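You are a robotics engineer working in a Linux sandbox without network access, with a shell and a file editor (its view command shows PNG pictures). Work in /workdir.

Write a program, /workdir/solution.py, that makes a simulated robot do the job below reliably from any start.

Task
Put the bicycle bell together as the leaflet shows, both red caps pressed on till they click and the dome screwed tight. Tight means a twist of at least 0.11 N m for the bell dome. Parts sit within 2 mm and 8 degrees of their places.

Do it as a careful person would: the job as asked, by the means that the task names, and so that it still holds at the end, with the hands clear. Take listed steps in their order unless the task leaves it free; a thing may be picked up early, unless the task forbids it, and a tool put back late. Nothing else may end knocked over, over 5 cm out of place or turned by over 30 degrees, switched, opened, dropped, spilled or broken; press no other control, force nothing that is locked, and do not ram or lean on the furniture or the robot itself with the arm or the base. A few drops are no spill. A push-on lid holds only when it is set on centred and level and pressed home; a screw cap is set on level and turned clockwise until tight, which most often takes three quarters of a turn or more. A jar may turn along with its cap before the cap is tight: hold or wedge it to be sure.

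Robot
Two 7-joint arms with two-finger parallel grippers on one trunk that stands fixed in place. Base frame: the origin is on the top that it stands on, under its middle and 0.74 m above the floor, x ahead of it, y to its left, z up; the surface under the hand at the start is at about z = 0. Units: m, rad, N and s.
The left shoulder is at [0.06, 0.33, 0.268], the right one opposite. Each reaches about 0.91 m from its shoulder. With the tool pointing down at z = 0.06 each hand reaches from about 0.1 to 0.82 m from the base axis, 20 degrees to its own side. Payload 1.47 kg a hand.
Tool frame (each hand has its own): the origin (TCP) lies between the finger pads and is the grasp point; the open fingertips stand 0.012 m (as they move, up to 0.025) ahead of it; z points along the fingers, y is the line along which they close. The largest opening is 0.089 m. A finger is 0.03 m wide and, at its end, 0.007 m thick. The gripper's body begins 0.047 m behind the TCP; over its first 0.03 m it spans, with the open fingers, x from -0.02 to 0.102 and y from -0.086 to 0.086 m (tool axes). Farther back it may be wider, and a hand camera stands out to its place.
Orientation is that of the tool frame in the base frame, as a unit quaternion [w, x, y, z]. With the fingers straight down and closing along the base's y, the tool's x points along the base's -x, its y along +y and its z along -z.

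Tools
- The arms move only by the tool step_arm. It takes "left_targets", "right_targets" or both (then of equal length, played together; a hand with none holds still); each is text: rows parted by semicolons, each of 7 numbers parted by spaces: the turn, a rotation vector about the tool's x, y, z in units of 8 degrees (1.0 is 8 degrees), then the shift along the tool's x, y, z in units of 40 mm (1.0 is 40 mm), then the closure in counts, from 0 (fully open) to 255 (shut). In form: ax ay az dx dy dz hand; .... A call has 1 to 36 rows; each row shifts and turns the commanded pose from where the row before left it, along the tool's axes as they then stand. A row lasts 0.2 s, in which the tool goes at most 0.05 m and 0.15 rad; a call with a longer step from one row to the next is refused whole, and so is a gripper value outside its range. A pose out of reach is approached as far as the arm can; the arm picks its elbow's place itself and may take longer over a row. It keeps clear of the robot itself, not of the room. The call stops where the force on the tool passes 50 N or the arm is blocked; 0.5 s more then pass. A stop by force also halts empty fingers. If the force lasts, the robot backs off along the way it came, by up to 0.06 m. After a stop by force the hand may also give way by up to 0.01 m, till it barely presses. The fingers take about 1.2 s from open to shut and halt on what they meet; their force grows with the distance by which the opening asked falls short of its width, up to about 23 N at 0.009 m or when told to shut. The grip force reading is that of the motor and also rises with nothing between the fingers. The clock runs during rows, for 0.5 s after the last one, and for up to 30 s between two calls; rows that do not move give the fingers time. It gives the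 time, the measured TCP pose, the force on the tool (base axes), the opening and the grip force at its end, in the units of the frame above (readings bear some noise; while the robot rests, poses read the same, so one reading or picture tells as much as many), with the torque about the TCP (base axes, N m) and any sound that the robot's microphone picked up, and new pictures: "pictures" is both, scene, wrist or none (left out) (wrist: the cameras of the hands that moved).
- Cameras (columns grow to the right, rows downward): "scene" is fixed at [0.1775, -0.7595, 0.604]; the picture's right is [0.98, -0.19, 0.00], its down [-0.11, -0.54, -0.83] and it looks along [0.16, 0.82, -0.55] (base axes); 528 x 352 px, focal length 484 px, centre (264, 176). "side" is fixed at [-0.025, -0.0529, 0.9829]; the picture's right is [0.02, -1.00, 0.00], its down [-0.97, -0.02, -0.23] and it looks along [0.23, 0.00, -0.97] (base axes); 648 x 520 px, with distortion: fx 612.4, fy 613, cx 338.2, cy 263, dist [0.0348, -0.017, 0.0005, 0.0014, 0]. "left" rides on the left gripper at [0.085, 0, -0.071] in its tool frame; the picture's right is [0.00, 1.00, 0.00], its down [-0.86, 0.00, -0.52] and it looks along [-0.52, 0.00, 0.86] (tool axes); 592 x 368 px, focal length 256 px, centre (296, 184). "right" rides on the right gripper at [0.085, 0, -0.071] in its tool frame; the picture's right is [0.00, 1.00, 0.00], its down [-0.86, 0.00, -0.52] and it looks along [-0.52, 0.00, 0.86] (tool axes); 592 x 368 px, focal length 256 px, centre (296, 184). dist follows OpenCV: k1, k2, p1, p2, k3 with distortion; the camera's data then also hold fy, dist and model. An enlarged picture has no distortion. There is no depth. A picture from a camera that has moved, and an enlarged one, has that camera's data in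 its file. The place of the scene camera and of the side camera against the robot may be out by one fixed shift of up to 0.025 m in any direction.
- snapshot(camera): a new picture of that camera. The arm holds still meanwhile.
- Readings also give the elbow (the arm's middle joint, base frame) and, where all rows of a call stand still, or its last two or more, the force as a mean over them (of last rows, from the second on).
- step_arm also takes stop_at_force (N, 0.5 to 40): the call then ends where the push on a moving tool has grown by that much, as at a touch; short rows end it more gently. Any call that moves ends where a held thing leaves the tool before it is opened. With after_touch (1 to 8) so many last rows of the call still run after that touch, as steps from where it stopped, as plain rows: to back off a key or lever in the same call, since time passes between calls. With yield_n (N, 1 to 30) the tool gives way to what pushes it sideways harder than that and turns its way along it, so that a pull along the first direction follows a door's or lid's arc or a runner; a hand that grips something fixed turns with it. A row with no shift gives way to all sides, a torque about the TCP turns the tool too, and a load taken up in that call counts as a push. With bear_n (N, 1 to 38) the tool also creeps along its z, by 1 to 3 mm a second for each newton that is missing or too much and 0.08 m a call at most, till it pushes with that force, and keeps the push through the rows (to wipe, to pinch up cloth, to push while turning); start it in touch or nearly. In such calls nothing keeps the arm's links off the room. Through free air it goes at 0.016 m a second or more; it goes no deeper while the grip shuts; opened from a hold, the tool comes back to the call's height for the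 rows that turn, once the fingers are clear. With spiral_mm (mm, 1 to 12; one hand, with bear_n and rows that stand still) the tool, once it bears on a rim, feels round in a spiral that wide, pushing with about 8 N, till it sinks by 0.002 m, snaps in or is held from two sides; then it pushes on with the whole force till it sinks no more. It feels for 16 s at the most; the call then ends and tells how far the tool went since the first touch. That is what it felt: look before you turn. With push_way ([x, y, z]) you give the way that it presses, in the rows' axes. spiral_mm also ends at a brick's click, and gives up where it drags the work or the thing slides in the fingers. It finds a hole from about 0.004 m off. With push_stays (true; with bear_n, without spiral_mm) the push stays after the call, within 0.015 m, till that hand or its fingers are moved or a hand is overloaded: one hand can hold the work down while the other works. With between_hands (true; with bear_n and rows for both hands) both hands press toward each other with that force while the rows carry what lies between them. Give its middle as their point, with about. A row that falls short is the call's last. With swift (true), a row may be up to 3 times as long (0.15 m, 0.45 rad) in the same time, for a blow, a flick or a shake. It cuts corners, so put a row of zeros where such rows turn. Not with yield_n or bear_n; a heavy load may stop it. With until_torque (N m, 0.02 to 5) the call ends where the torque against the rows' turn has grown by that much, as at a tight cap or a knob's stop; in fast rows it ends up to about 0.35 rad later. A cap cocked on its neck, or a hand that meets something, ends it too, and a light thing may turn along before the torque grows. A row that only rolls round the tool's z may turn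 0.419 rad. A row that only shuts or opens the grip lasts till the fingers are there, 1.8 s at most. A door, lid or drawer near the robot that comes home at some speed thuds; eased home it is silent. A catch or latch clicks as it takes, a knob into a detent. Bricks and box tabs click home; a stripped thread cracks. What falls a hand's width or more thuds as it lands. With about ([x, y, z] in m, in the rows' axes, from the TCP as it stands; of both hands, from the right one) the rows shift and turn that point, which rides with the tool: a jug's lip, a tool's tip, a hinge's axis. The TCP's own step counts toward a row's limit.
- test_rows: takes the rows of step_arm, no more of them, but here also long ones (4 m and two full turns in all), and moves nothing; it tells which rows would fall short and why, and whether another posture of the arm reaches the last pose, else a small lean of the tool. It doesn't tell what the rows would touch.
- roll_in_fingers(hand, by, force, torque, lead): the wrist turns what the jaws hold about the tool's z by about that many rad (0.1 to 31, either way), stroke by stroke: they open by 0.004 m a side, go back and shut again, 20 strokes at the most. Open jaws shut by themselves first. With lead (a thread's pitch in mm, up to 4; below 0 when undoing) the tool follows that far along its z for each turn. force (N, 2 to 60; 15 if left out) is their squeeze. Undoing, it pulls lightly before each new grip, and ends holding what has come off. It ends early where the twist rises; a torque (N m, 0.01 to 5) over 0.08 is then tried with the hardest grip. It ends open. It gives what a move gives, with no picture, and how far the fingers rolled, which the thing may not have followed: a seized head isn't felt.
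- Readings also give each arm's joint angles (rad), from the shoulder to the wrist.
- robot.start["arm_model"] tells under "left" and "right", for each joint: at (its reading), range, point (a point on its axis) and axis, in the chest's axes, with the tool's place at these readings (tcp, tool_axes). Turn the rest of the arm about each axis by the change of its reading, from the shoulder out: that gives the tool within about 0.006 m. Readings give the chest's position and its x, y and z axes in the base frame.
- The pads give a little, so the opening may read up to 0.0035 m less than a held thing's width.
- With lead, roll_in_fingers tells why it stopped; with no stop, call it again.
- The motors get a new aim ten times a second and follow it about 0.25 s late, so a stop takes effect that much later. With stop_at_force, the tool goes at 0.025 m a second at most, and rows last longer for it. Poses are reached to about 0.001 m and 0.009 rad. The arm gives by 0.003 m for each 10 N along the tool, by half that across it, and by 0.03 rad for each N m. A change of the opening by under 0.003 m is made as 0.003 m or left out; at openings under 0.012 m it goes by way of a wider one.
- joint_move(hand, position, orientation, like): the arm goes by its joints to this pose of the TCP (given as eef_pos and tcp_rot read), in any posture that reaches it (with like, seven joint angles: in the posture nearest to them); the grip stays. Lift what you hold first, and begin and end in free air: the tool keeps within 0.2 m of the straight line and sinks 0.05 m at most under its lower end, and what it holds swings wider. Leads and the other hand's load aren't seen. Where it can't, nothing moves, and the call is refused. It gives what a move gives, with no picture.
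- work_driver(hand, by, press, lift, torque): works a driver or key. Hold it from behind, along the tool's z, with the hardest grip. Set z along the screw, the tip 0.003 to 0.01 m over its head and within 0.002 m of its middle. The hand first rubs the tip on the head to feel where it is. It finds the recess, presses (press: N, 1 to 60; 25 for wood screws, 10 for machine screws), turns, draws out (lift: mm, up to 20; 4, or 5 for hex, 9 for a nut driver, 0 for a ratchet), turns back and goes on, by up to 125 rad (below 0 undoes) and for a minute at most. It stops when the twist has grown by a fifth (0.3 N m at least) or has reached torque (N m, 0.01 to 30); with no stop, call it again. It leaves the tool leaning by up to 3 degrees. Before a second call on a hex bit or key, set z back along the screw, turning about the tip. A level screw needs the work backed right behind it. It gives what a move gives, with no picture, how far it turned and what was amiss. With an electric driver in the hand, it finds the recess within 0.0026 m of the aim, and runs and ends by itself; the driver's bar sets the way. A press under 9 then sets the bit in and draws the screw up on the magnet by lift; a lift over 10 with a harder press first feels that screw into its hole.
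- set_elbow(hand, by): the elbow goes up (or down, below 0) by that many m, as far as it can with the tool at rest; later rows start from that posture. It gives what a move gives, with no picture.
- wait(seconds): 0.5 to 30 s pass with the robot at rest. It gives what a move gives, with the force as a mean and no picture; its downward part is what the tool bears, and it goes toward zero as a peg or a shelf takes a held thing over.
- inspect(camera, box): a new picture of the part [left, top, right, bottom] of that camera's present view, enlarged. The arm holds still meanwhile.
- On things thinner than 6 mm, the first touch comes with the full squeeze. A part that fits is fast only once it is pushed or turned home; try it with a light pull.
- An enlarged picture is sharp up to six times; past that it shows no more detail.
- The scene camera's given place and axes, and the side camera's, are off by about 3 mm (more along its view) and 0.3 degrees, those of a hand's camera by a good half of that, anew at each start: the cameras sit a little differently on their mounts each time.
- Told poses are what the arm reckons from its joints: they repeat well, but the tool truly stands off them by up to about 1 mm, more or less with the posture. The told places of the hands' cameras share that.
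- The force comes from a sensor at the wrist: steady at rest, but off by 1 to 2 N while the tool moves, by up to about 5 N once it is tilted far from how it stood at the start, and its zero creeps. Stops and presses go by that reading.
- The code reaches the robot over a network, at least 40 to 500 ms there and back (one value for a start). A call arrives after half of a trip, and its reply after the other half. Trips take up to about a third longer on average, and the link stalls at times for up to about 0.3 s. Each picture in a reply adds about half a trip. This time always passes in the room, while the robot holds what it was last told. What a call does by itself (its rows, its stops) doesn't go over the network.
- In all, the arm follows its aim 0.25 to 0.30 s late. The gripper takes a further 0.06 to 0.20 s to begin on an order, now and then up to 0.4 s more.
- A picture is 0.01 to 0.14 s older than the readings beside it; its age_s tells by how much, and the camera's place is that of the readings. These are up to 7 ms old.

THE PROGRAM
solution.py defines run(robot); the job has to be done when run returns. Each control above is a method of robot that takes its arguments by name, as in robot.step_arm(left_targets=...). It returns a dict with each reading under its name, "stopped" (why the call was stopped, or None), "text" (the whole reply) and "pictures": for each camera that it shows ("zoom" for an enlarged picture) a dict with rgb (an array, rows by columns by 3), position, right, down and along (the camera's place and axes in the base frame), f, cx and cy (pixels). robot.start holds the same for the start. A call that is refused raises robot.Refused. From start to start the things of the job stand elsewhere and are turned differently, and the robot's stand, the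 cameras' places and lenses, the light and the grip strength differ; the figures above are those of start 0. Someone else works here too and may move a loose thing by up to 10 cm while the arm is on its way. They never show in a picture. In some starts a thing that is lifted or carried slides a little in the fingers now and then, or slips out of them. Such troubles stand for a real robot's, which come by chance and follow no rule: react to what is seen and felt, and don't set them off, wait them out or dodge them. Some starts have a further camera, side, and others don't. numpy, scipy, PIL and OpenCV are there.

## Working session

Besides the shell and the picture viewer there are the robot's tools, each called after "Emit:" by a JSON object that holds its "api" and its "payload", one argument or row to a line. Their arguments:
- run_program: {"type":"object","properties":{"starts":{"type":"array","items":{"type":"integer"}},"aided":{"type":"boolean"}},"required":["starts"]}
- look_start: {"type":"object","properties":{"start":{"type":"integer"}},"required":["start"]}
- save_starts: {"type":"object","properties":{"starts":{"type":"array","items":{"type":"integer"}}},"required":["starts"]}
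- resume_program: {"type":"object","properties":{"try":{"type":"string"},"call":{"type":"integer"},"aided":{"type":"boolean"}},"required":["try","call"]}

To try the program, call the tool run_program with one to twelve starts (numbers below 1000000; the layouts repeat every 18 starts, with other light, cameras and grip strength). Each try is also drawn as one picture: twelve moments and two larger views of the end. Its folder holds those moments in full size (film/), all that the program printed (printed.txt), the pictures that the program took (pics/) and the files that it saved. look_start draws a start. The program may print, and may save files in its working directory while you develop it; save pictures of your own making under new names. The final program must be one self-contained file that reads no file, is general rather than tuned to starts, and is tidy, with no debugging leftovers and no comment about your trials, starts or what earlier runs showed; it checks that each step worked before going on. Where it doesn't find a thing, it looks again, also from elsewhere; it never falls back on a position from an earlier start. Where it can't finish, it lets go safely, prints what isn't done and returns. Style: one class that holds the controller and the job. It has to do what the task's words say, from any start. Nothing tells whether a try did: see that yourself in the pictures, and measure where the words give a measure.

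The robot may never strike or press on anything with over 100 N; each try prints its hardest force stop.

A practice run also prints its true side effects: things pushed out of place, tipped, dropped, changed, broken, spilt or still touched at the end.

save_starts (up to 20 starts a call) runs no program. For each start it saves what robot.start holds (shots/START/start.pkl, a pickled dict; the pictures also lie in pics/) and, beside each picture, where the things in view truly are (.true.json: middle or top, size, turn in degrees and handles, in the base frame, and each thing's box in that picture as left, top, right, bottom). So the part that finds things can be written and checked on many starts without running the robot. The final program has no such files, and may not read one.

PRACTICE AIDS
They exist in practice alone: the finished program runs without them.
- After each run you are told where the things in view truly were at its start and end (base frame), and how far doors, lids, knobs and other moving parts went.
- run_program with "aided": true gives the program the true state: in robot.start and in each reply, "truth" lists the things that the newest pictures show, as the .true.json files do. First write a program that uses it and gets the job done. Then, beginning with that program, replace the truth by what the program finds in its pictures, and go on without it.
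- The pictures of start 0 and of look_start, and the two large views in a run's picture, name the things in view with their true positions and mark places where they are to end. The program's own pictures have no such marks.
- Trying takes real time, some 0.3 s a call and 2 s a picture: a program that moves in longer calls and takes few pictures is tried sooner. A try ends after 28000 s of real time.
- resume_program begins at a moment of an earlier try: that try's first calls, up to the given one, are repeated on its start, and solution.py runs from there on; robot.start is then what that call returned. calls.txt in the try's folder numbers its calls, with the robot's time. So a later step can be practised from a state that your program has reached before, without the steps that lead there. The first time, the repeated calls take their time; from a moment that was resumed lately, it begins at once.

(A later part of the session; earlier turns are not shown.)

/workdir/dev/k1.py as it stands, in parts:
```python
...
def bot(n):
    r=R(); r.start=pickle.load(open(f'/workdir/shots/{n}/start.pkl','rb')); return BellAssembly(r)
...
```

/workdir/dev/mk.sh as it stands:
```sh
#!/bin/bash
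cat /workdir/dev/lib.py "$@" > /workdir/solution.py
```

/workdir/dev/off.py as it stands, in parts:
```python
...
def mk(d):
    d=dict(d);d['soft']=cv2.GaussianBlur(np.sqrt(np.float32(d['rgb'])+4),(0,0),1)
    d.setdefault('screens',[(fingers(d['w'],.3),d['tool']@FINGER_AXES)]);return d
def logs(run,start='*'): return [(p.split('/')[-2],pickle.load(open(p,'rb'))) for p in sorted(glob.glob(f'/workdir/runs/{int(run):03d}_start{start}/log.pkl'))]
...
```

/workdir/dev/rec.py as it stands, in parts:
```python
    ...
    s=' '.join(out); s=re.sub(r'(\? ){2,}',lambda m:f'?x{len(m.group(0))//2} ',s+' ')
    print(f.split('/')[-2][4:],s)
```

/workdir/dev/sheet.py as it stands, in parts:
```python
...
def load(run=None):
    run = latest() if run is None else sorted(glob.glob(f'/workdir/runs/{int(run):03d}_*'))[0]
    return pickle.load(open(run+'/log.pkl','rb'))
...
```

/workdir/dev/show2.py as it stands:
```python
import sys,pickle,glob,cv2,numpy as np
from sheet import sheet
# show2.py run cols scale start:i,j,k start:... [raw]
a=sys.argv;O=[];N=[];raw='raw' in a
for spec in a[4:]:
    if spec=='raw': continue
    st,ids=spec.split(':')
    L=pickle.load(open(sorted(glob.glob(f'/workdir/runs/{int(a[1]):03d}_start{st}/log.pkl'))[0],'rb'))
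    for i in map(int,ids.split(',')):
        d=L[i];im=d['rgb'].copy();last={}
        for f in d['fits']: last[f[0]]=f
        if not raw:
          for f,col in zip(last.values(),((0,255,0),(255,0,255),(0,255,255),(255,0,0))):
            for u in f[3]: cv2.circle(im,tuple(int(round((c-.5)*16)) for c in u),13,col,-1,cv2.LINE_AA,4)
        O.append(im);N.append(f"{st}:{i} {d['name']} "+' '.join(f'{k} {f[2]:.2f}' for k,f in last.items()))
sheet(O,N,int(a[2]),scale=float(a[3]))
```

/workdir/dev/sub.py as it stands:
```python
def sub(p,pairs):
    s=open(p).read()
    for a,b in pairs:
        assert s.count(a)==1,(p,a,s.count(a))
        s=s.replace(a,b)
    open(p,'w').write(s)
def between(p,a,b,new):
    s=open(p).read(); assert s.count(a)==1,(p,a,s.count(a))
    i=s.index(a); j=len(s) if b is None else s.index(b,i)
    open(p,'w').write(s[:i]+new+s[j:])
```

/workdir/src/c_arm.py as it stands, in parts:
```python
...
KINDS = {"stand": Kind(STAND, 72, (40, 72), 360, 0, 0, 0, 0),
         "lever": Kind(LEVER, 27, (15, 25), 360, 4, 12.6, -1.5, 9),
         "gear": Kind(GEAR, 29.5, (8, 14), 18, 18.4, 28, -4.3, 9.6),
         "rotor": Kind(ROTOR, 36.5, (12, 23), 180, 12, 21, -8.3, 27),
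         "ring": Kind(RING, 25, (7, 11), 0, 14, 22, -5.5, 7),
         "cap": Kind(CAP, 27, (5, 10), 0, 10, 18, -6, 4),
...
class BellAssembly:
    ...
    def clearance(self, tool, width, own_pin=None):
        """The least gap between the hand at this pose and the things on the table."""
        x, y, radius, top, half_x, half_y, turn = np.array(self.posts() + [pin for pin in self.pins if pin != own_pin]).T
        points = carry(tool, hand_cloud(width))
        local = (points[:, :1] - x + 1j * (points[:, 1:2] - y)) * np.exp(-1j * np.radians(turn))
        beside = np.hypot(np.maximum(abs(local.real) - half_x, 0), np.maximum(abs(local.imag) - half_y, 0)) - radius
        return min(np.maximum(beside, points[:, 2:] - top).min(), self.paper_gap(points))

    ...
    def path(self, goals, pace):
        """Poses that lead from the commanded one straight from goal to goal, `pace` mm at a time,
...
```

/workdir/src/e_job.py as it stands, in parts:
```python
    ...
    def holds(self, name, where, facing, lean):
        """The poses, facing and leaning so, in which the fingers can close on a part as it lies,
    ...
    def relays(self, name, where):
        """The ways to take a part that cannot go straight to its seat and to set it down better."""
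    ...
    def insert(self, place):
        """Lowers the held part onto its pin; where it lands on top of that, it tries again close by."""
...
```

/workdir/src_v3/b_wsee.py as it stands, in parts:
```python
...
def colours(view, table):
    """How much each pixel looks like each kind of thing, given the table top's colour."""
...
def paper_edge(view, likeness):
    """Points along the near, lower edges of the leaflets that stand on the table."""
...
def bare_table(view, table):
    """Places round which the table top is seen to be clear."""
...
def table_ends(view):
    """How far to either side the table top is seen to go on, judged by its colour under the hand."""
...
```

Emit:
{"api": "run_program", "payload": {
  "starts": [400,401,402,403,404,405]
}}

```text
start 400: the program ran to its end; ended at 1314 s after 404 calls; force stops 0; side effects: none; picture: runs/031_start400/film.png
truly, at the start (base frame, m): thumb lever middle [0.237, 0.083, 0.027], turned -94.0 degrees; white gear middle [0.176, 0.089, 0.025], turned -94.0 degrees; yellow striker rotor middle [0.128, 0.092, 0.029], turned -94.0 degrees; brass striker ring middle [0.163, -0.169, 0.024], turned -92.0 degrees; brass striker ring middle [0.161, -0.221, 0.024], turned -92.0 degrees; red peg cap middle [0.117, -0.168, 0.024], turned -92.0 degrees; red peg cap middle [0.115, -0.22, 0.024], turned -92.0 degrees; bell dome middle [0.254, -0.249, 0.022], turned -96.0 degrees; bell leaflet middle [0.506, 0.016, 0.133], turned -92.0 degrees; rusty sprocket middle [0.293, -0.372, 0.026], turned -90.0 degrees; black sprocket middle [0.217, -0.336, 0.026], turned -90.0 degrees; red knurled ring middle [0.293, -0.452, 0.026], turned -90.0 degrees; gold sprocket middle [0.217, -0.412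, 0.026], turned -90.0 degrees; sprocket board middle [0.255, -0.412, 0.014], turned -90.0 degrees; gear board middle [0.188, 0.088, 0.014], turned -94.0 degrees; new silver sprocket middle [0.217, -0.488, 0.026], turned -90.0 degrees
truly, at the end (base frame, m): thumb lever middle [0.076, 0.007, 0.002], turned -155.0 degrees; white gear middle [0.176, 0.089, 0.025], turned -94.0 degrees; yellow striker rotor middle [0.128, 0.092, 0.029], turned -94.0 degrees; brass striker ring middle [0.163, -0.169, 0.024], turned -92.0 degrees; brass striker ring middle [0.161, -0.221, 0.024], turned -92.0 degrees; red peg cap middle [0.117, -0.168, 0.024], turned -92.0 degrees; red peg cap middle [0.115, -0.22, 0.024], turned -92.0 degrees; bell dome middle [0.254, -0.249, 0.022], turned -96.0 degrees
Hitch: test drop.
Hitch: no hand can get at the lever.
Hitch: no hand can get at the lever.
Hitch: no hand can get at the lever.
Hitch: no hand can get at the lever.
Hitch: no hand can get at the lever.
Hitch: no hand can get at the lever.
Hitch: no hand can get at the lever.
Hitch: no hand can get at the lever.
Hitch: no hand can get at the lever.
Hitch: no hand can get at the lever.
Hitch: no hand can get at the lever.
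Hitch: no hand can get at the lever.
Hitch: no hand can get at the lever.
Hitch: no hand can get at the lever.
Hitch: no hand can get at the lever.
Hitch: no hand can get at the lever.
Hitch: no hand can get at the lever.
Hitch: no hand can get at the lever.
Hitch: no hand can get at the lever.
Hitch: no hand can get at the lever.
Hitch: no hand can get at the lever.
Hitch: no hand can get at the lever.
Hitch: no hand can get at the lever.
Hitch: no hand can get at the lever.
Hitch: no hand can get at the lever.
Hitch: no hand can get at the lever.
Hitch: no hand can get at the lever.
Hitch: no hand can get at the lever.
Hitch: no hand can get at the lever.
Hitch: no hand can get at the lever.
Hitch: no hand can get at the lever.
Stopped: the lever could not be fitted.
Not done: lever, gear, rotor, ring, ring, cap, cap, dome.

start 401: the program ran to its end; ended at 1741 s after 668 calls; force stops 0; side effects: none; picture: runs/031_start401/film.png
truly, at the start (base frame, m): thumb lever middle [0.245, 0.079, 0.027], turned -101.0 degrees; white gear middle [0.185, 0.094, 0.025], turned -101.0 degrees; yellow striker rotor middle [0.138, 0.103, 0.029], turned -101.0 degrees; brass striker ring middle [0.224, -0.183, 0.024], turned -92.0 degrees; brass striker ring middle [0.222, -0.234, 0.024], turned -92.0 degrees; red peg cap middle [0.178, -0.181, 0.024], turned -92.0 degrees; red peg cap middle [0.176, -0.233, 0.024], turned -92.0 degrees; bell dome middle [0.35, 0.013, 0.015], turned -156.0 degrees; bell leaflet middle [0.536, -0.159, 0.133], turned -90.0 degrees; rusty sprocket middle [0.293, -0.372, 0.026], turned -90.0 degrees; red knurled ring middle [0.293, -0.452, 0.026], turned -90.0 degrees; cassette leaflet middle [0.504, -0.62,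 0.133], turned -90.0 degrees; black sprocket middle [0.217, -0.336, 0.026], turned -90.0 degrees; sprocket board middle [0.255, -0.412, 0.014], turned -90.0 degrees; gold sprocket middle [0.217, -0.412, 0.026], turned -90.0 degrees; new silver sprocket middle [0.217, -0.488, 0.026], turned -90.0 degrees
truly, at the end (base frame, m): thumb lever middle [0.212, -0.064, 0.08], turned -90.0 degrees; white gear middle [0.423, -0.114, 0.005], turned -43.0 degrees; yellow striker rotor middle [0.137, 0.103, 0.029], turned -101.0 degrees; brass striker ring middle [0.224, -0.183, 0.024], turned -92.0 degrees; brass striker ring middle [0.222, -0.234, 0.024], turned -92.0 degrees; red peg cap middle [0.178, -0.181, 0.024], turned -92.0 degrees; red peg cap middle [0.176, -0.233, 0.024], turned -92.0 degrees; bell dome middle [0.35, 0.013, 0.015], turned -156.0 degrees
Hitch: test drop.
Hitch: the lever is no longer where it was.
Hitch: test drop.
Hitch: test drop.
Hitch: the gear is no longer where it was.
Hitch: the gear is no longer where it was.
Hitch: the gear is no longer where it was.
Hitch: the gear is no longer where it was.
Hitch: the gear is no longer where it was.
Hitch: no hand can get at the gear.
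Hitch: no hand can get at the gear.
Hitch: the gear is no longer where it was.
Hitch: no hand can get at the gear.
Hitch: the gear is no longer where it was.
Hitch: no hand can get at the gear.
Hitch: the gear is no longer where it was.
Hitch: no hand can get at the gear.
Hitch: the gear is no longer where it was.
Hitch: the gear is no longer where it was.
Hitch: the gear is no longer where it was.
Hitch: the gear is no longer where it was.
Hitch: the gear is no longer where it was.
Hitch: the gear is no longer where it was.
Hitch: no hand can get at the gear.
Hitch: the gear is no longer where it was.
Hitch: the gear is no longer where it was.
Hitch: the gear is no longer where it was.
Hitch: the gear is no longer where it was.
Hitch: the gear is no longer where it was.
Hitch: the gear is no longer where it was.
Hitch: the gear is no longer where it was.
Hitch: the gear is no longer where it was.
Hitch: the gear is no longer where it was.
Hitch: the gear is no longer where it was.
Hitch: the gear is no longer where it was.
Stopped: the gear could not be fitted.
Not done: gear, rotor, ring, ring, cap, cap, dome.

start 402: the program ran to its end; ended at 2671 s after 915 calls; force stops 0; side effects: none; picture: runs/031_start402/film.png
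truly, at the start (base frame, m): thumb lever middle [0.22, 0.178, 0.027], turned -67.0 degrees; white gear middle [0.162, 0.155, 0.025], turned -67.0 degrees; yellow striker rotor middle [0.118, 0.136, 0.029], turned -67.0 degrees; brass striker ring middle [0.212, -0.09, 0.024], turned -95.0 degrees; brass striker ring middle [0.207, -0.141, 0.024], turned -95.0 degrees; red peg cap middle [0.166, -0.085, 0.024], turned -95.0 degrees; red peg cap middle [0.162, -0.137, 0.024], turned -95.0 degrees; bell dome middle [0.327, 0.011, 0.015], turned 28.0 degrees; bell leaflet middle [0.515, -0.049, 0.133], turned -83.0 degrees; rusty sprocket middle [0.293, -0.272, 0.026], turned -90.0 degrees; black sprocket middle [0.217, -0.236, 0.026], turned -90.0 degrees; dome board middle [0.226, -0.117, 0.013], turned -95.0 degrees; red knurled ring middle [0.293, -0.352, 0.026], turned -90.0 degrees; gold sprocket middle [0.217, -0.312, 0.026], turned -90.0 degrees; gear board middle [0.173, 0.16, 0.014], turned -67.0 degrees; sprocket board middle [0.255, -0.312, 0.014], turned -90.0 degrees
truly, at the end (base frame, m): thumb lever middle [0.212, 0.037, 0.079], turned -95.0 degrees; white gear middle [0.235, 0.026, 0.077], turned 123.0 degrees; yellow striker rotor middle [0.416, -0.05, 0.006], turned 78.0 degrees; brass striker ring middle [0.212, -0.09, 0.024], turned -95.0 degrees; brass striker ring middle [0.207, -0.141, 0.024], turned -95.0 degrees; red peg cap middle [0.166, -0.085, 0.024], turned -95.0 degrees; red peg cap middle [0.162, -0.137, 0.024], turned -95.0 degrees; bell dome middle [0.327, 0.011, 0.015], turned 28.0 degrees
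Hitch: test drop.
Hitch: the lever is no longer where it was.
Hitch: the lever has slipped out of the fingers.
Hitch: test drop.
Hitch: the fingers cannot get round the lever.
Hitch: the fingers cannot get round the lever.
Hitch: test drop.
Hitch: test drop.
Hitch: test drop.
Hitch: test drop.
Hitch: no hand can get at the rotor.
Hitch: no hand can get at the rotor.
Hitch: the rotor is no longer where it was.
Hitch: no hand can get at the rotor.
Hitch: no hand can get at the rotor.
Hitch: the rotor is no longer where it was.
Hitch: no hand can get at the rotor.
Hitch: the rotor is no longer where it was.
Hitch: the rotor is no longer where it was.
Hitch: no hand can get at the rotor.
Hitch: no hand can get at the rotor.
Hitch: no hand can get at the rotor.
Hitch: no hand can get at the rotor.
Hitch: the rotor is no longer where it was.
Hitch: no hand can get at the rotor.
Hitch: no hand can get at the rotor.
Hitch: no hand can get at the rotor.
Hitch: no hand can get at the rotor.
Hitch: no hand can get at the rotor.
Hitch: no hand can get at the rotor.
Hitch: no hand can get at the rotor.
Hitch: the rotor is no longer where it was.
Hitch: the rotor is no longer where it was.
Hitch: the rotor is no longer where it was.
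Hitch: the rotor is no longer where it was.
Hitch: no hand can get at the rotor.
Hitch: no hand can get at the rotor.
Hitch: the rotor is no longer where it was.
Hitch: no hand can get at the rotor.
Hitch: no hand can get at the rotor.
Stopped: test over.
Not done: rotor, ring, ring, cap, cap, dome.

start 403: the program ran to its end; ended at 1274 s after 489 calls; force stops 0; side effects: none; picture: runs/031_start403/film.png
truly, at the start (base frame, m): thumb lever middle [0.291, 0.131, 0.027], turned -69.0 degrees; white gear middle [0.233, 0.111, 0.025], turned -69.0 degrees; yellow striker rotor middle [0.188, 0.094, 0.029], turned -69.0 degrees; brass striker ring middle [0.248, -0.193, 0.024], turned -93.0 degrees; brass striker ring middle [0.246, -0.245, 0.024], turned -93.0 degrees; red peg cap middle [0.202, -0.191, 0.024], turned -93.0 degrees; red peg cap middle [0.2, -0.243, 0.024], turned -93.0 degrees; bell dome middle [0.081, -0.164, 0.015], turned -27.0 degrees; bell leaflet middle [0.515, 0.009, 0.133], turned -101.0 degrees; rusty sprocket middle [0.293, -0.372, 0.026], turned -90.0 degrees; gear board middle [0.244, 0.116, 0.014], turned -69.0 degrees; black sprocket middle [0.217, -0.336, 0.026], turned -90.0 degrees; dome board middle [0.263, -0.22, 0.013], turned -93.0 degrees; red knurled ring middle [0.293, -0.452, 0.026], turned -90.0 degrees; gold sprocket middle [0.217, -0.412, 0.026], turned -90.0 degrees; sprocket board middle [0.255, -0.412, 0.014], turned -90.0 degrees
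truly, at the end (base frame, m): thumb lever middle [0.212, -0.064, 0.079], turned -90.0 degrees; white gear middle [0.235, -0.074, 0.077], turned -148.0 degrees; yellow striker rotor middle [0.231, -0.058, 0.107], turned -94.0 degrees; brass striker ring middle [0.248, -0.193, 0.024], turned -93.0 degrees; brass striker ring middle [0.246, -0.245, 0.024], turned -93.0 degrees; red peg cap middle [0.202, -0.191, 0.024], turned -93.0 degrees; red peg cap middle [0.2, -0.243, 0.024], turned -93.0 degrees; bell dome middle [0.081, -0.164, 0.015], turned -27.0 degrees
Hitch: test drop.
Hitch: test drop.
Hitch: the fingers cannot get round the lever.
Hitch: the fingers cannot get round the lever.
Hitch: the lever has slipped out of the fingers.
Hitch: test drop.
Hitch: test drop.
Hitch: test drop.
Stopped: the rotor is not to be seen.
Not done: rotor, ring, ring, cap, cap, dome.

start 404: the program ran to its end; ended at 1667 s after 693 calls; force stops 0; side effects: pressed on wallx+ with the arm or base; picture: runs/031_start404/film.png
truly, at the start (base frame, m): thumb lever middle [0.272, 0.08, 0.027], turned -105.0 degrees; white gear middle [0.214, 0.098, 0.025], turned -105.0 degrees; yellow striker rotor middle [0.167, 0.111, 0.029], turned -105.0 degrees; brass striker ring middle [0.255, -0.161, 0.024], turned -67.0 degrees; brass striker ring middle [0.276, -0.209, 0.024], turned -67.0 degrees; red peg cap middle [0.213, -0.179, 0.024], turned -67.0 degrees; red peg cap middle [0.233, -0.227, 0.024], turned -67.0 degrees; bell dome middle [0.066, -0.088, 0.015], turned -78.0 degrees; bell leaflet middle [0.545, 0.011, 0.133], turned -79.0 degrees; rusty sprocket middle [0.293, -0.372, 0.026], turned -90.0 degrees; gear board middle [0.225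, 0.095, 0.014], turned -105.0 degrees; black sprocket middle [0.217, -0.336, 0.026], turned -90.0 degrees; red knurled ring middle [0.293, -0.452, 0.026], turned -90.0 degrees; dome board middle [0.28, -0.179, 0.013], turned -67.0 degrees; gold sprocket middle [0.217, -0.412, 0.026], turned -90.0 degrees; sprocket board middle [0.255, -0.412, 0.014], turned -90.0 degrees
truly, at the end (base frame, m): thumb lever middle [0.212, -0.064, 0.08], turned -83.0 degrees; white gear middle [0.544, -0.325, 0.005], turned -114.0 degrees; yellow striker rotor middle [0.167, 0.111, 0.029], turned -105.0 degrees; brass striker ring middle [0.255, -0.161, 0.024], turned -67.0 degrees; brass striker ring middle [0.276, -0.209, 0.024], turned -67.0 degrees; red peg cap middle [0.213, -0.179, 0.024], turned -67.0 degrees; red peg cap middle [0.233, -0.227, 0.024], turned -67.0 degrees; bell dome middle [0.066, -0.088, 0.015], turned -78.0 degrees
Hitch: test drop.
Hitch: test drop.
Hitch: the fingers cannot get round the lever.
Hitch: test drop.
Hitch: test drop.
Hitch: the gear is no longer where it was.
Hitch: the gear is not in the fingers.
Hitch: the gear has slipped out of the fingers.
Hitch: no hand can get at the gear.
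Hitch: no hand can get at the gear.
Hitch: no hand can get at the gear.
Hitch: no hand can get at the gear.
Hitch: no hand can get at the gear.
Hitch: no hand can get at the gear.
Hitch: no hand can get at the gear.
Hitch: no hand can get at the gear.
Hitch: no hand can get at the gear.
Hitch: no hand can get at the gear.
Hitch: no hand can get at the gear.
Hitch: no hand can get at the gear.
Hitch: no hand can get at the gear.
Hitch: no hand can get at the gear.
Hitch: no hand can get at the gear.
Hitch: no hand can get at the gear.
Hitch: no hand can get at the gear.
Hitch: no hand can get at the gear.
Hitch: no hand can get at the gear.
Hitch: no hand can get at the gear.
Hitch: no hand can get at the gear.
Hitch: no hand can get at the gear.
Hitch: no hand can get at the gear.
Hitch: no hand can get at the gear.
Hitch: no hand can get at the gear.
Hitch: no hand can get at the gear.
Stopped: the gear could not be fitted.
Not done: gear, rotor, ring, ring, cap, cap, dome.

start 405: the program ran to its end; ended at 1810 s after 765 calls; force stops 2, the hardest at 70 N; side effects: none; picture: runs/031_start405/film.png
truly, at the start (base frame, m): thumb lever middle [0.267, 0.194, 0.027], turned -108.0 degrees; white gear middle [0.21, 0.214, 0.025], turned -108.0 degrees; yellow striker rotor middle [0.164, 0.229, 0.029], turned -108.0 degrees; brass striker ring middle [0.224, -0.082, 0.024], turned -86.0 degrees; brass striker ring middle [0.228, -0.134, 0.024], turned -86.0 degrees; red peg cap middle [0.179, -0.085, 0.024], turned -86.0 degrees; red peg cap middle [0.182, -0.137, 0.024], turned -86.0 degrees; bell dome middle [0.308, 0.013, 0.015], turned -158.0 degrees; bell leaflet middle [0.51, 0.048, 0.133], turned -79.0 degrees; dome board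 middle [0.242, -0.106, 0.013], turned -86.0 degrees; rusty sprocket middle [0.293, -0.272, 0.026], turned -90.0 degrees; black sprocket middle [0.217, -0.236, 0.026], turned -90.0 degrees; gear board middle [0.221, 0.211, 0.014], turned -108.0 degrees; gold sprocket middle [0.217, -0.312, 0.026], turned -90.0 degrees; red knurled ring middle [0.293, -0.352, 0.026], turned -90.0 degrees; sprocket board middle [0.255, -0.312, 0.014], turned -90.0 degrees
truly, at the end (base frame, m): thumb lever middle [0.212, 0.036, 0.08], turned -89.0 degrees; yellow striker rotor middle [0.164, 0.229, 0.029], turned -108.0 degrees; brass striker ring middle [0.224, -0.082, 0.024], turned -86.0 degrees; brass striker ring middle [0.228, -0.134, 0.024], turned -86.0 degrees; red peg cap middle [0.179, -0.085, 0.024], turned -86.0 degrees; red peg cap middle [0.182, -0.137, 0.024], turned -86.0 degrees; bell dome middle [0.308, 0.013, 0.015], turned -158.0 degrees
Hitch: test drop.
Hitch: test drop.
Hitch: test drop.
Hitch: the gear has slipped out of the fingers.
Hitch: the gear is not in the fingers.
Hitch: the gear is no longer where it was.
Hitch: the gear is not in the fingers.
Hitch: test drop.
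Hitch: no hand can get at the gear.
Hitch: no hand can get at the gear.
Hitch: no hand can get at the gear.
Hitch: no hand can get at the gear.
Hitch: no hand can get at the gear.
Hitch: no hand can get at the gear.
Hitch: no hand can get at the gear.
Hitch: no hand can get at the gear.
Hitch: no hand can get at the gear.
Hitch: no hand can get at the gear.
Hitch: no hand can get at the gear.
Hitch: no hand can get at the gear.
Hitch: no hand can get at the gear.
Hitch: no hand can get at the gear.
Hitch: no hand can get at the gear.
Hitch: no hand can get at the gear.
Hitch: no hand can get at the gear.
Hitch: no hand can get at the gear.
Hitch: no hand can get at the gear.
Hitch: no hand can get at the gear.
Hitch: no hand can get at the gear.
Hitch: no hand can get at the gear.
Hitch: no hand can get at the gear.
Stopped: the gear could not be fitted.
Not done: gear, rotor, ring, ring, cap, cap, dome.
```

```bash
cd /workdir; cat >> dev/dbg.py <<'E'
_print = print
def print(*a, **k):
    if 'file' in k or not str(a[0]).startswith('Hitch'): _print(*a, **k)
E
python3 - <<'E'
import sys; sys.path.insert(0,'/workdir/dev')
from sub import *
sub('/workdir/dev/rec.py',[("    print(f.split","    s=re.sub(r'((?:<[^>]*> )?H:\\S+ )((?:(?:<[^>]*> )?H:(?:no_hand|is_no)\\S+ |\\? |\\?x\\d+ ){3,})',lambda m:m.group(1)+f'...x{m.group(2).count(\"H:\")} ',s)\n    print(f.split")])
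E
python3 dev/rec.py 31
```

```text
start400 
  DROP lever @193,-93,188 ?x3 <v38 77,11,-2 t162 l-3> H:no_hand_can_get_at ...x30 
start401 
  DROP lever @232,86,128 <v19 164,127,7 t59 l-14> H:is_no_longer_where_it_ <v24 175,142,14 t1 l7> rel(0/1/0) <v32 369,114,4 t0 l-3> 
  DROP lever @358,98,109 <v38 380,32,1 t91 l-4> rel(40/52/10) <v43 438,356,5 t3 l-3> OKl 
  DROP gear @237,-82,148 <v61 280,-91,30 t109 l21> H:is_no_longer_where_it_ ...x30 
start402 
  DROP lever @238,219,141 ? <v29 233,417,6 t90 l1> rel(40/28/8) <v34 457,327,8 t1 l0> H:is_no_longer_where_it_ <v39 519,312,8 t1 l0> rel(0/29/0) <v44 300,134,5 t90 l1> H:has_slipped_out_of_fin <v49 301,134,7 t90 l2> rel(55/38/1) <v56 435,305,6 t2 l-1> 
  DROP lever @419,318,95 <v62 456,353,1 t157 l-2> H:fingers_cannot_get_rou <v67 456,353,2 t158 l-1> H:fingers_cannot_get_rou <v72 456,353,3 t159 l0> rel(65/64/0) <v77 357,346,7 t1 l-0> OKl 
  DROP gear @205,157,139 <v91 199,155,20 t1 l11> 
  DROP gear @193,153,122 <v98 168,167,21 t1 l11> OKg 
  DROP rotor @142,188,146 <v113 144,183,26 t3 l10> 
  DROP rotor @220,25,205 <v124 409,-49,8 t89 l1> H:no_hand_can_get_at ...x29 
start403 
  DROP lever @204,-26,188 ? <v31 177,19,6 t90 l1> rel(40/50/13) <v36 445,319,5 t2 l-2> 
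  DROP lever @197,-60,163 ?x6 <v63 165,-9,0 t161 l-2> H:fingers_cannot_get_rou ? <v73 166,-10,0 t161 l-2> H:fingers_cannot_get_rou ? <v81 166,-10,1 t161 l-1> H:has_slipped_out_of_fin <v86 170,-8,3 t161 l0> rel(55/102/10) <v92 233,221,6 t2 l-2> OKl 
  DROP gear @237,-79,164 OKg 
  DROP rotor @200,60,141 <v111 201,58,26 t3 l10> 
  DROP rotor @235,-59,156 ?x12 
start404 
  DROP lever @199,-62,134 <v29 114,-92,4 t1 l-3> 
  DROP lever @224,-87,188 ?x2 <v44 167,-265,10 t89 l-3> rel(0/91/0) <v49 381,44,10 t94 l-8> H:fingers_cannot_get_rou <v54 382,44,12 t93 l-0> rel(20/78/0) ?x12 <v85 419,-354,9 t90 l4> rel(20/41/1) ? <v92 428,-244,9 t1 l1> OKl 
  DROP gear @165,51,147 <v107 158,51,6 t3 l-3> 
  DROP gear @156,46,69 <v114 185,44,1 t3 l-8> H:is_no_longer_where_it_ <v120 117,31,-3 t176 l-4> H:is_not_in_fingers <v126 110,29,-4 t177 l-4> H:has_slipped_out_of_fin <v132 222,13,-1 t177 l-1> rel(55/127/0) <v137 489,-180,6 t80 l-5> H:no_hand_can_get_at ...x25 
start405 
  DROP lever @247,186,133 ? <v31 187,146,3 t161 l1> rel(55/76/0) <v36 258,339,10 t90 l-2> rel(55/20/3) <v41 218,454,4 t4 l-4> 
  DROP lever @226,466,90 <v47 216,479,0 t0 l-7> rel(0/15/0) <v52 358,299,3 t1 l-4> OKl 
  DROP gear @218,209,101 <v78 231,176,9 t177 l8> H:has_slipped_out_of_fin <v83 227,172,9 t177 l8> rel(40/107/7) <v88 251,285,-2 t176 l-3> H:is_not_in_fingers <v93 256,294,-2 t176 l-2> rel(55/114/7) <v98 294,509,-6 t167 l-8> H:is_no_longer_where_it_ <v103 293,510,-6 t178 l-6> rel(55/95/11) <v108 232,511,4 t34 l-6> H:is_not_in_fingers ?x3 <v120 222,507,4 t3 l-5> 
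  DROP gear @180,529,137 ?x3 <v131 115,351,-4 t129 l-12> H:no_hand_can_get_at ...x22 
```

```bash
cd /workdir/dev; python3 show2.py 31 4 0.8 401:61,62,63,64 405:78,80,131,132 404:137,138,120,122
```

```text
(no output)
```

View /workdir/v/a.png

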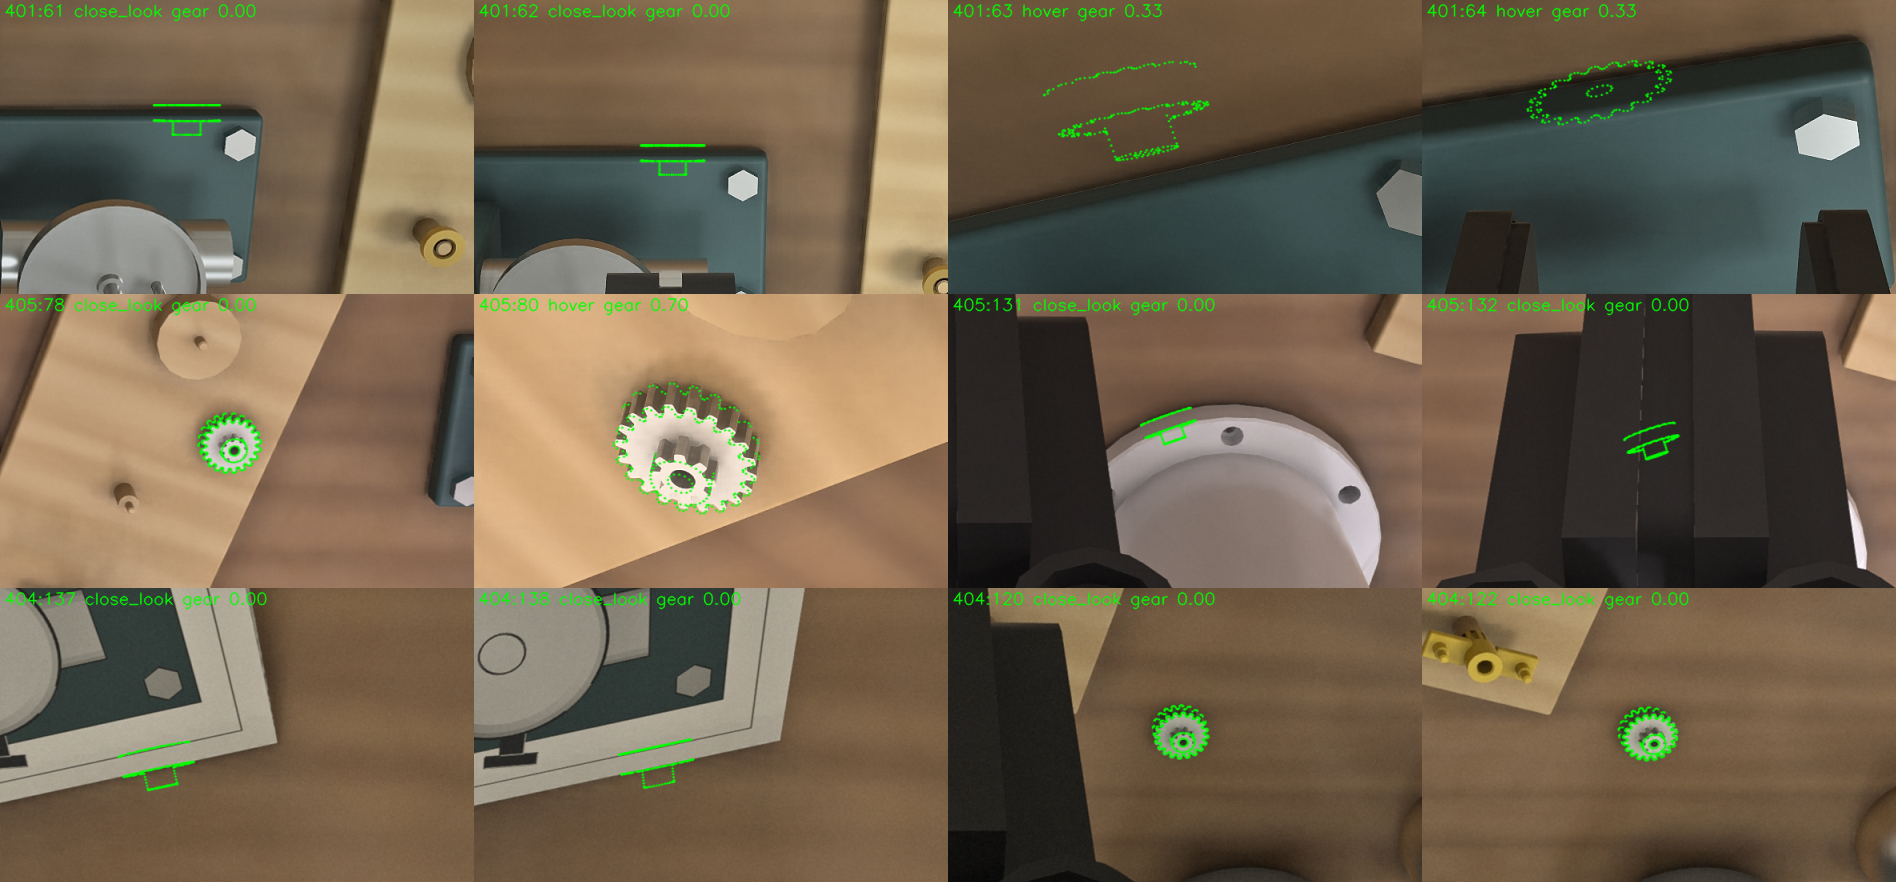

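```bash
cd /workdir; c(){ cut -c1-${1:-175} | sed 's/\[ *-\?[0-9]\+ \+-\?[0-9]\+ \+-\?[0-9]\+ \+[0-9]\+ \+-\?[0-9]\+ \+-\?[0-9]\+ \+-\?[0-9]\+\]//; s/  */ /g'; }; f=runs/031_start405/trace.txt; grep -B7 -m1 "limit at" $f | c 230; echo; grep -B5 "limit at" $f | tail -6 | c 230; echo; grep -B6 -m1 "HITCH the gear has slipped" $f | c;  echo; grep -B7 -m1 "HITCH the gear is not in" $f | c; echo; grep -B4 -m1 "cannot get round" runs/031_start402/trace.txt | c 220; echo; grep -A9 "EXAMINE rotor.*v124" runs/031_start402/trace.txt | c; grep -h RELEASE runs/031_start40[1245]/trace.txt | sed 's/RELEASE \(.\)[a-z]* \[\(.*\)\].*/\1 \2;/; s/\.//g; s/  */ /g' | tr -d '\n'
```

```text
1219 move l [251.9 507.2 140. ] -18 err [ 0. -0.1 0.3] F [-0.2 0.5 -0.3] Tz -0.03 w 0.0 
1220 move l [251.9 507.2 190. ] -18 err [-0.2 0.4 0.6] F [-0.2 0.2 -0.2] Tz -0.02 w 0.0 
1222 move l [260. 507.3 250. ] -18 err [-0.1 0.5 0.2] F [-0.3 0.5 -0.4] Tz -0.03 w 0.0 
1232 move l [231. 411.6 254.1] -18 err [-0.1 -0.1 0.3] F [-0.3 0.4 -0.5] Tz -0.02 w 0.0 
1235 move l [289. 602.9 245.9] -18 err [-0.3 1.3 0.9] F [-0.8 8.4 -0.8] Tz -0.08 w 0.0 
 EXAMINE gear [ 64. 387. 20.] v113-115 none
1245 move l [260. 507.3 250. ] -18 err [-0.6 0.4 0.5] F [-0.4 0.2 -0.7] Tz -0.01 w 0.0 
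1248 move l [317.9 698.5 241.8] -18 err [ 0.1 100.8 0.4] F [-1.3 5.2 -1.5] Tz -0.03 w 0.0 FAIL stops so far: 1, the hardest at 61 N stopped in row 6 (left hand): the force on the tool passed its 

1320 move l [179.8 529.8 140. ] -29 err [ 0.1 0.4 -0.4] F [-0. -0. -0.8] Tz 0.00 w 0.0 
1321 move l [179.8 529.8 190. ] -29 err [-0.3 -0.3 -0.3] F [-0. 0.2 -1.1] Tz -0.01 w 0.0 
1322 move l [260. 529.9 250. ] -29 err [ 0.2 -0.3 -0.7] F [-0.2 0.4 -0.8] Tz -0.01 w 0.0 
 EXAMINE gear [ 61. 388. 20.] v126-126 none
1340 move l [211.1 442.6 249.7] -29 err [ 0.3 -0.1 0.7] F [-0.1 -0.1 -0.8] Tz 0.00 w 0.0 
1343 move l [308.9 617.1 250.3] -29 err [ 2.8 15.2 0.6] F [ 0.2 3.7 -1.4] Tz -0.04 w 4.8 FAIL stops so far: 2, the hardest at 70 N stopped in row 7 (left hand): the force on the tool passed its lim

 cross_sight gear v[80, 81] at [230.68 178.88 9.46] yaw -79.8 tilt 179.8 q 0.70 d [-2.38 -0.12 -0.76 2.87 -1.09 0.27]
726 move r [232.3 181.7 58.3] 47 err [-0. -0.1 -0.2] F [ 0.5 0.6 -1.1] Tz -0.04 w 30.4 
730 move r [232.5 181.4 35.3] 47 err [-1.6 -0.3 -3.5] F [-0.2 0.7 -1.4] Tz -0.02 w 30.4 FAIL stopped in row 17 (right hand): touch
731 move r [232.5 181.5 40.1] 47 err [ 0.2 -0.3 -0.2] F [ 0.6 0.5 -0.6] Tz -0.03 w 30.4 
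733 move r [232.5 181.5 40.1] 47 err [-0.1 -0.7 -3.3] F [-0.7 0.2 -5.3] Tz -0.01 w 0.0 
735 move r [232.5 181.5 40.1] 47 err [-0.1 -0.7 -3.3] F [-1. 0.3 -5.3] Tz -0.02 w 0.0 
HITCH the gear has slipped out of the fingers

884 move l [248.9 287.8 47. ] -107 err [-0.6 0.4 0.6] F [-0.1 -0.4 -0.4] Tz 0.02 w 29.9 
888 move l [250. 287.4 24. ] -107 err [-2. 0.5 -5.2] F [ 0.2 -0.5 -0.9] Tz 0.02 w 29.9 FAIL stopped in row 15 (left hand): touch
889 move l [249.6 287.5 30.5] -107 err [-0.1 0.3 -0.3] F [-0. -0.4 -0.4] Tz 0.01 w 29.9 
891 move l [249.6 287.5 30.6] -107 err [ 0. -0. -1.] F [-0.8 -0.8 -4. ] Tz 0.00 w 6.4 
892 move l [249.6 287.5 30.6] -107 err [-0. 0. -1.] F [-0.8 -0.8 -3.7] Tz 0.00 w 6.4 
894 move l [248.9 287.8 47. ] -107 err [-0. 0.4 0.3] F [ 0.3 -0.1 -0.2] Tz -0.01 w 6.4 
896 move l [248.9 287.8 47. ] -107 err [ 0. -0.4 0.3] F [ 0.2 -0.2 -0. ] Tz -0.01 w 28.1 
HITCH the gear is not in the fingers

646 move l [453. 370.1 62.8] 108 err [ 0.1 -0.2 -0.1] F [ 0.2 -0.1 -0.2] Tz 0.01 w 24.8 
 cross_sight lever v[64, 65] at [458.29 353.09 -0.17] yaw -78.0 tilt 157.5 q 0.59 d [ 0.86 -2.13 0.71 0.92 0.17 -1.47]
648 move l [453.8 369.7 45.7] 108 err [-0.7 -0.3 0.1] F [ 0. -0. -0.4] Tz 0.00 w 24.8 
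651 move l [454.3 369.9 22.7] 108 err [-3.6 -0.1 -6.8] F [ 0. 0.3 -1.3] Tz -0.02 w 24.8 FAIL stopped in row 14 (left hand): touch
HITCH the fingers cannot get round the lever

 EXAMINE rotor [415. -48. 20.] v124-125 [408.87 -48.98 7.65] yaw 90 tilt 89 low 1.1
== pick rotor
 plans 0 0.1s []
 relays 0 1.8s []
HITCH no hand can get at the rotor
1293 move l [340. 14.9 320. ] -0 err [ 0.1 -0.1 0.4] F [0. 0.5 0.3] Tz 0.01 w 0.0 
1294 swing l [340. 41. 320.] 0 err [ 0. -0.2 0.3] F [-0. 0.3 0.1] Tz 0.02 w 0.0 
1316 move l [340. -59. 320.] 0 err [-0.2 0.2 -0.1] F [0.2 0.4 0.6] Tz 0.02 w 0.0 
 EXAMINE rotor [415. -51. 20.] v127-128 [408.77 -49.18 5.65] yaw 114 tilt 87 low -1.0
== pick rotor
l 367 114 8;l 445 362 19;l 451 336 21;l 306 136 14;l 439 316 13;l 356 361 21;l 381 33 19;l 405 -330 21;l 428 -238 10;g 542 -327 8;l 251 310 19;l 216 457 13;l 359 299 12;g 253 303 17;g 295 499 16;g 203 470 21;
```

```bash
cd /workdir/dev; cat off.py | head -40; cat k1.py | head -30; python3 - <<'E'
import pickle
L=pickle.load(open('/workdir/runs/031_start402/log.pkl','rb'))
print([(i,d['name']) for i,d in enumerate(L) if 122<i<142 and d['name']!='close_look'])
E
python3 show2.py 31 3 1 402:123,124,125 403:121,122 400:37
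```

```text
import sys,pickle,glob,importlib,numpy as np,cv2
src=''.join(open(f).read() for f in sorted(glob.glob('/workdir/src/[a-y]_*.py')))
exec(compile(src,'src','exec'))
from sheet import sheet
np.set_printoptions(precision=2,suppress=True,linewidth=170)
def mk(d):
    d=dict(d);d['soft']=cv2.GaussianBlur(np.sqrt(np.float32(d['rgb'])+4),(0,0),1)
    d.setdefault('screens',[(fingers(d['w'],.3),d['tool']@FINGER_AXES)]);return d
def logs(run,start='*'): return [(p.split('/')[-2],pickle.load(open(p,'rb'))) for p in sorted(glob.glob(f'/workdir/runs/{int(run):03d}_start{start}/log.pkl'))]
def tr(n): return pickle.load(open(f'/workdir/runs/{n}/truth.pkl','rb'))
def draw(v,shape,T,im=None,col=(0,255,0)):
    im=v['rgb'].copy() if im is None else im
    for u in trace(v,shape,T)[1]: cv2.circle(im,tuple(int(round((c-.5)*16)) for c in u),12,col,-1,cv2.LINE_AA,4)
    return im
def vec(T): return np.r_[T[:3,3],turn_of(T)]
from off import *
class R: pass
def bot(n):
    r=R(); r.start=pickle.load(open(f'/workdir/shots/{n}/start.pkl','rb')); return BellAssembly(r)
b=bot(0)
def show(h,A,wa,B,wb,say):
    arm=b.arms[h]; qa=joint_angles(arm,A,wa) if not isinstance(wa,list) else np.array(wa,float); qb=joint_angles(arm,B,wb)
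    print(say,qa.round(),qb.round())
    A=arm_chain(arm,qa)[0]
    for t in np.linspace(0,1,7):
        T,pts,_=arm_chain(arm,qa+t*(qb-qa)); p=T[:3,3]; d=B[:3,3]-A[:3,3]; s=np.clip((p-A[:3,3])@d/(d@d),0,1)
        print('   ',p.round(),'dev',round(np.linalg.norm(p-A[:3,3]-s*d)),'tilt',round(180-tilt_of(T)),'elbow',pts[3].round(), 'cam',carry(T,(100,0,-70)).round())
if __name__=='__main__':
    print(b.arms['right']['range'])
    show('right',hand_pose((250,-170.8,270),-6),150,hand_pose((234,-107,270),90),0,'refused')
    show('right',hand_pose((250,-170.8,270),-6),150,hand_pose((434,-107,370),90),0,'refused')
    show('left',hand_pose((250,452,270),67),150,hand_pose((172,513,270),43),0,'ok')
    show('left',hand_pose((250,-59,270),90),-150,hand_pose((244,-178,270),6),0,'ok')
    show('left',hand_pose((300,370,520),0),0,hand_pose((112,41,270),82),-150,'ok')
[(123, 'overview'), (126, 'overview'), (129, 'overview'), (132, 'hover'), (133, 'hover'), (134, 'overview'), (137, 'overview'), (140, 'overview')]
```

View /workdir/v/a.png

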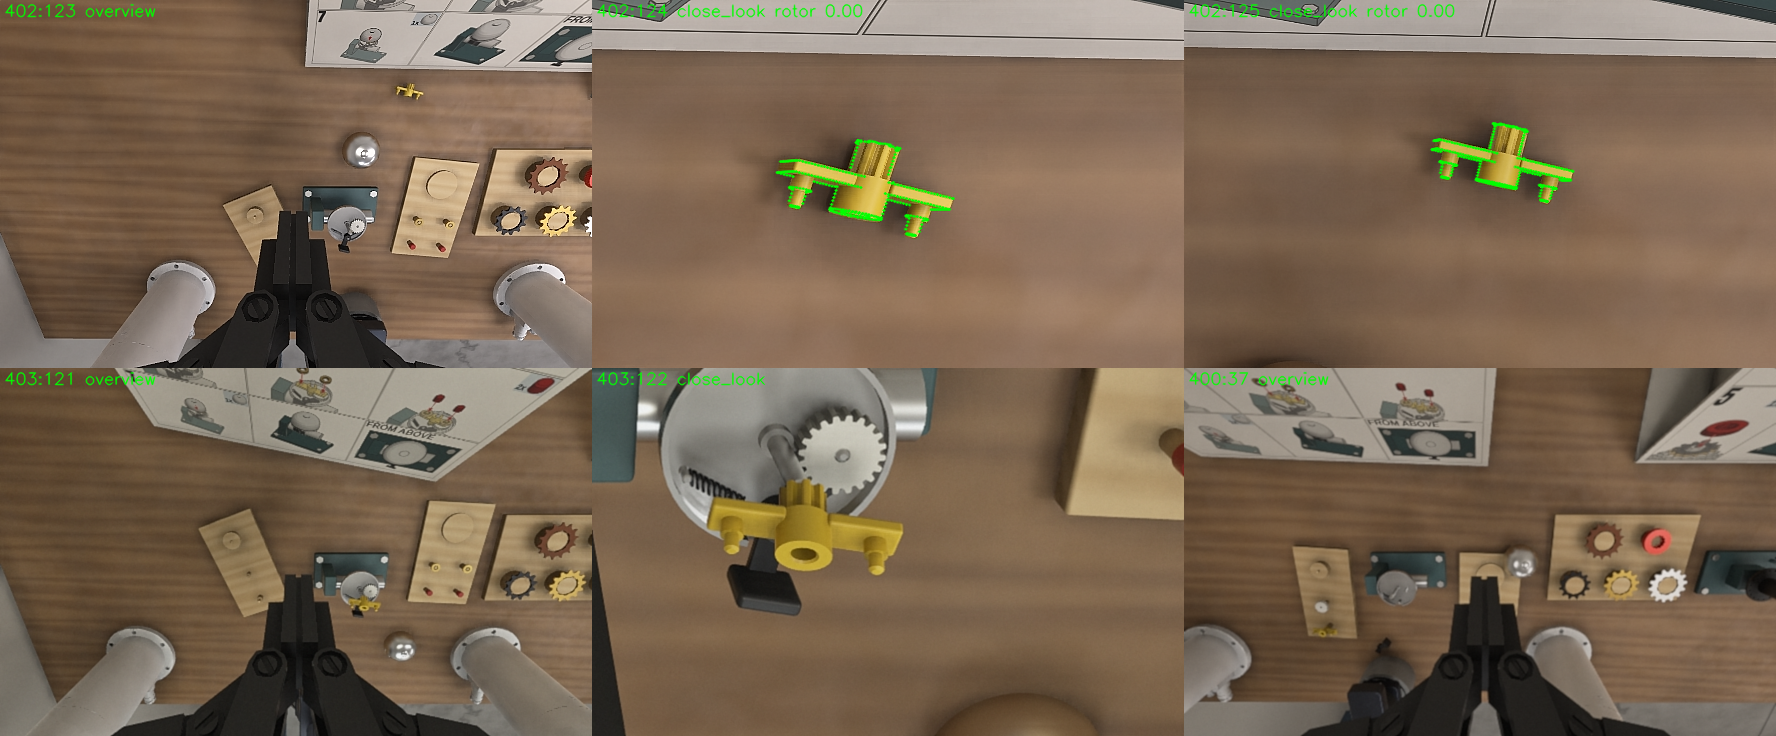

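```bash
cd /workdir/dev; cat > r1.py <<'E'
from k1 import *
def rebuild(run,start,upto=20):
    L=logs(run,start)[0][1]; b=bot(start%18)
    for i,d in enumerate(L[:upto]):
        if d['name']=='run': b.table+=table_ends(mk(d))
        if d['name']=='overview':
            v=mk(d); b.table_colour=np.median(np.float32(v['rgb'][60:230]).reshape(-1,3),0)+4
            b.bare=np.vstack([b.bare,bare_table(v,b.table_colour)]); b.paper=np.vstack([b.paper,paper_edge(v,colours(v,b.table_colour)['paper'])])
        for n,T,q,*_ in d['fits']:
            if d['name']=='close_look' and q>.62 and n in KINDS: b.known[n].append(T)
    return b,L
if __name__=='__main__':
    b,L=rebuild(31,402); print(b.table); p=b.paper; print(p[np.abs(p[:,1]+50)<70].round().tolist())
    T=L[124]['fits'][-1][1]; b.known['rotor']=[]; b.known['lever']=[]; b.known['gear']=[]
    for facing,lean in [(180,0),(168,0),(168,-30),(168,30),(84,0),(264,0)]:
        print(facing,lean,[(round(h,1),w,round(b.clearance(t,w+9))) for h,t,w in b.holds('rotor',T,facing,lean)])
    print(len(b.relays('rotor',T)))
    for s in (400,401,404,405):
        b,L=rebuild(31,s); p=b.paper; print(s,b.table,[(int(y),int(p[np.abs(p[:,1]-y)<25,0].min())) for y in range(-400,500,50) if (np.abs(p[:,1]-y)<25).any()])
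E
python3 r1.py
```

```text
[-500, 500, np.float64(-819.3), np.float64(79.19999999999999), np.float64(-79.19999999999999), np.float64(639.3)]
[[426.0, -118.0], [426.0, -112.0], [426.0, -106.0], [424.0, -100.0], [424.0, -94.0], [422.0, -88.0], [422.0, -82.0], [421.0, -76.0], [421.0, -70.0], [420.0, -64.0], [420.0, -58.0], [418.0, -52.0], [416.0, -46.0], [416.0, -40.0], [415.0, -34.0], [415.0, -28.0], [414.0, -22.0], [414.0, -16.0], [412.0, -10.0], [412.0, -4.0], [410.0, 2.0], [410.0, 8.0], [409.0, 14.0]]
180 0 [(np.float64(3.4), 41, -29), (np.float64(2.8), 41, -25), (np.float64(2.8), 41, -21), (np.float64(2.8), 41, -17), (np.float64(4.8), 41, -13), (np.float64(2.6), 39, -3)]
168 0 [(np.float64(0.7), 10, -46), (np.float64(0.4), 41, -39), (np.float64(0.1), 41, -35), (np.float64(0.1), 41, -31), (np.float64(0.1), 41, -28), (np.float64(0.1), 41, -24), (np.float64(0.1), 41, -21), (np.float64(1.8), 41, -17)]
168 -30 [(np.float64(1.3), 41, -30), (np.float64(0.1), 41, -27), (np.float64(0.1), 41, -23), (np.float64(1.3), 41, -19), (np.float64(3.3), 41, -15)]
168 30 [(np.float64(2.6), 41, -81), (np.float64(0.6), 41, -78), (np.float64(0.1), 41, -74), (np.float64(0.1), 41, -70), (np.float64(2.7), 41, -66)]
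84 0 [(np.float64(10.7), 10, -14), (np.float64(8.0), 10, -16), (np.float64(0.1), 17, -32), (np.float64(0.1), 17, -33), (np.float64(2.2), 17, -34), (np.float64(5.8), 10, -30), (np.float64(6.9), 10, -30)]
264 0 [(np.float64(6.9), 10, -30), (np.float64(5.8), 10, -30), (np.float64(2.2), 17, -34), (np.float64(0.1), 17, -33), (np.float64(0.1), 17, -32), (np.float64(8.0), 10, -16), (np.float64(10.7), 10, -14)]
0
400 [-500, 500, np.float64(-819.5), np.float64(79.0), np.float64(-78.59999999999997), np.float64(536.4000000000001)] [(-250, 422), (-200, 404), (-150, 404), (-100, 406), (-50, 407), (0, 409), (50, 410), (100, 412), (150, 413), (200, 415), (250, 419)]
401 [-500, 500, np.float64(-819.3), np.float64(79.19999999999999), np.float64(-79.09999999999997), np.float64(541.9000000000001)] [(-250, 442), (-200, 442), (-150, 442), (-100, 442), (-50, 442), (0, 443), (50, 443)]
404 [-500, 500, np.float64(-819.0999999999999), np.float64(79.40000000000003), np.float64(-78.80000000000001), np.float64(540.7)] [(-250, 529), (-200, 484), (-150, 475), (-100, 466), (-50, 455), (0, 446), (50, 437), (100, 427), (150, 419), (200, 413), (250, 431), (300, 472), (350, 509)]
405 [-500, 500, np.float64(-818.5999999999999), np.float64(79.90000000000003), np.float64(-79.19999999999999), np.float64(640.8)] [(-400, 409), (-350, 409), (-300, 409), (-200, 457), (-150, 446), (-100, 437), (-50, 427), (0, 416), (50, 407), (100, 397), (150, 388), (200, 377), (250, 376), (300, 397), (350, 422)]
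```

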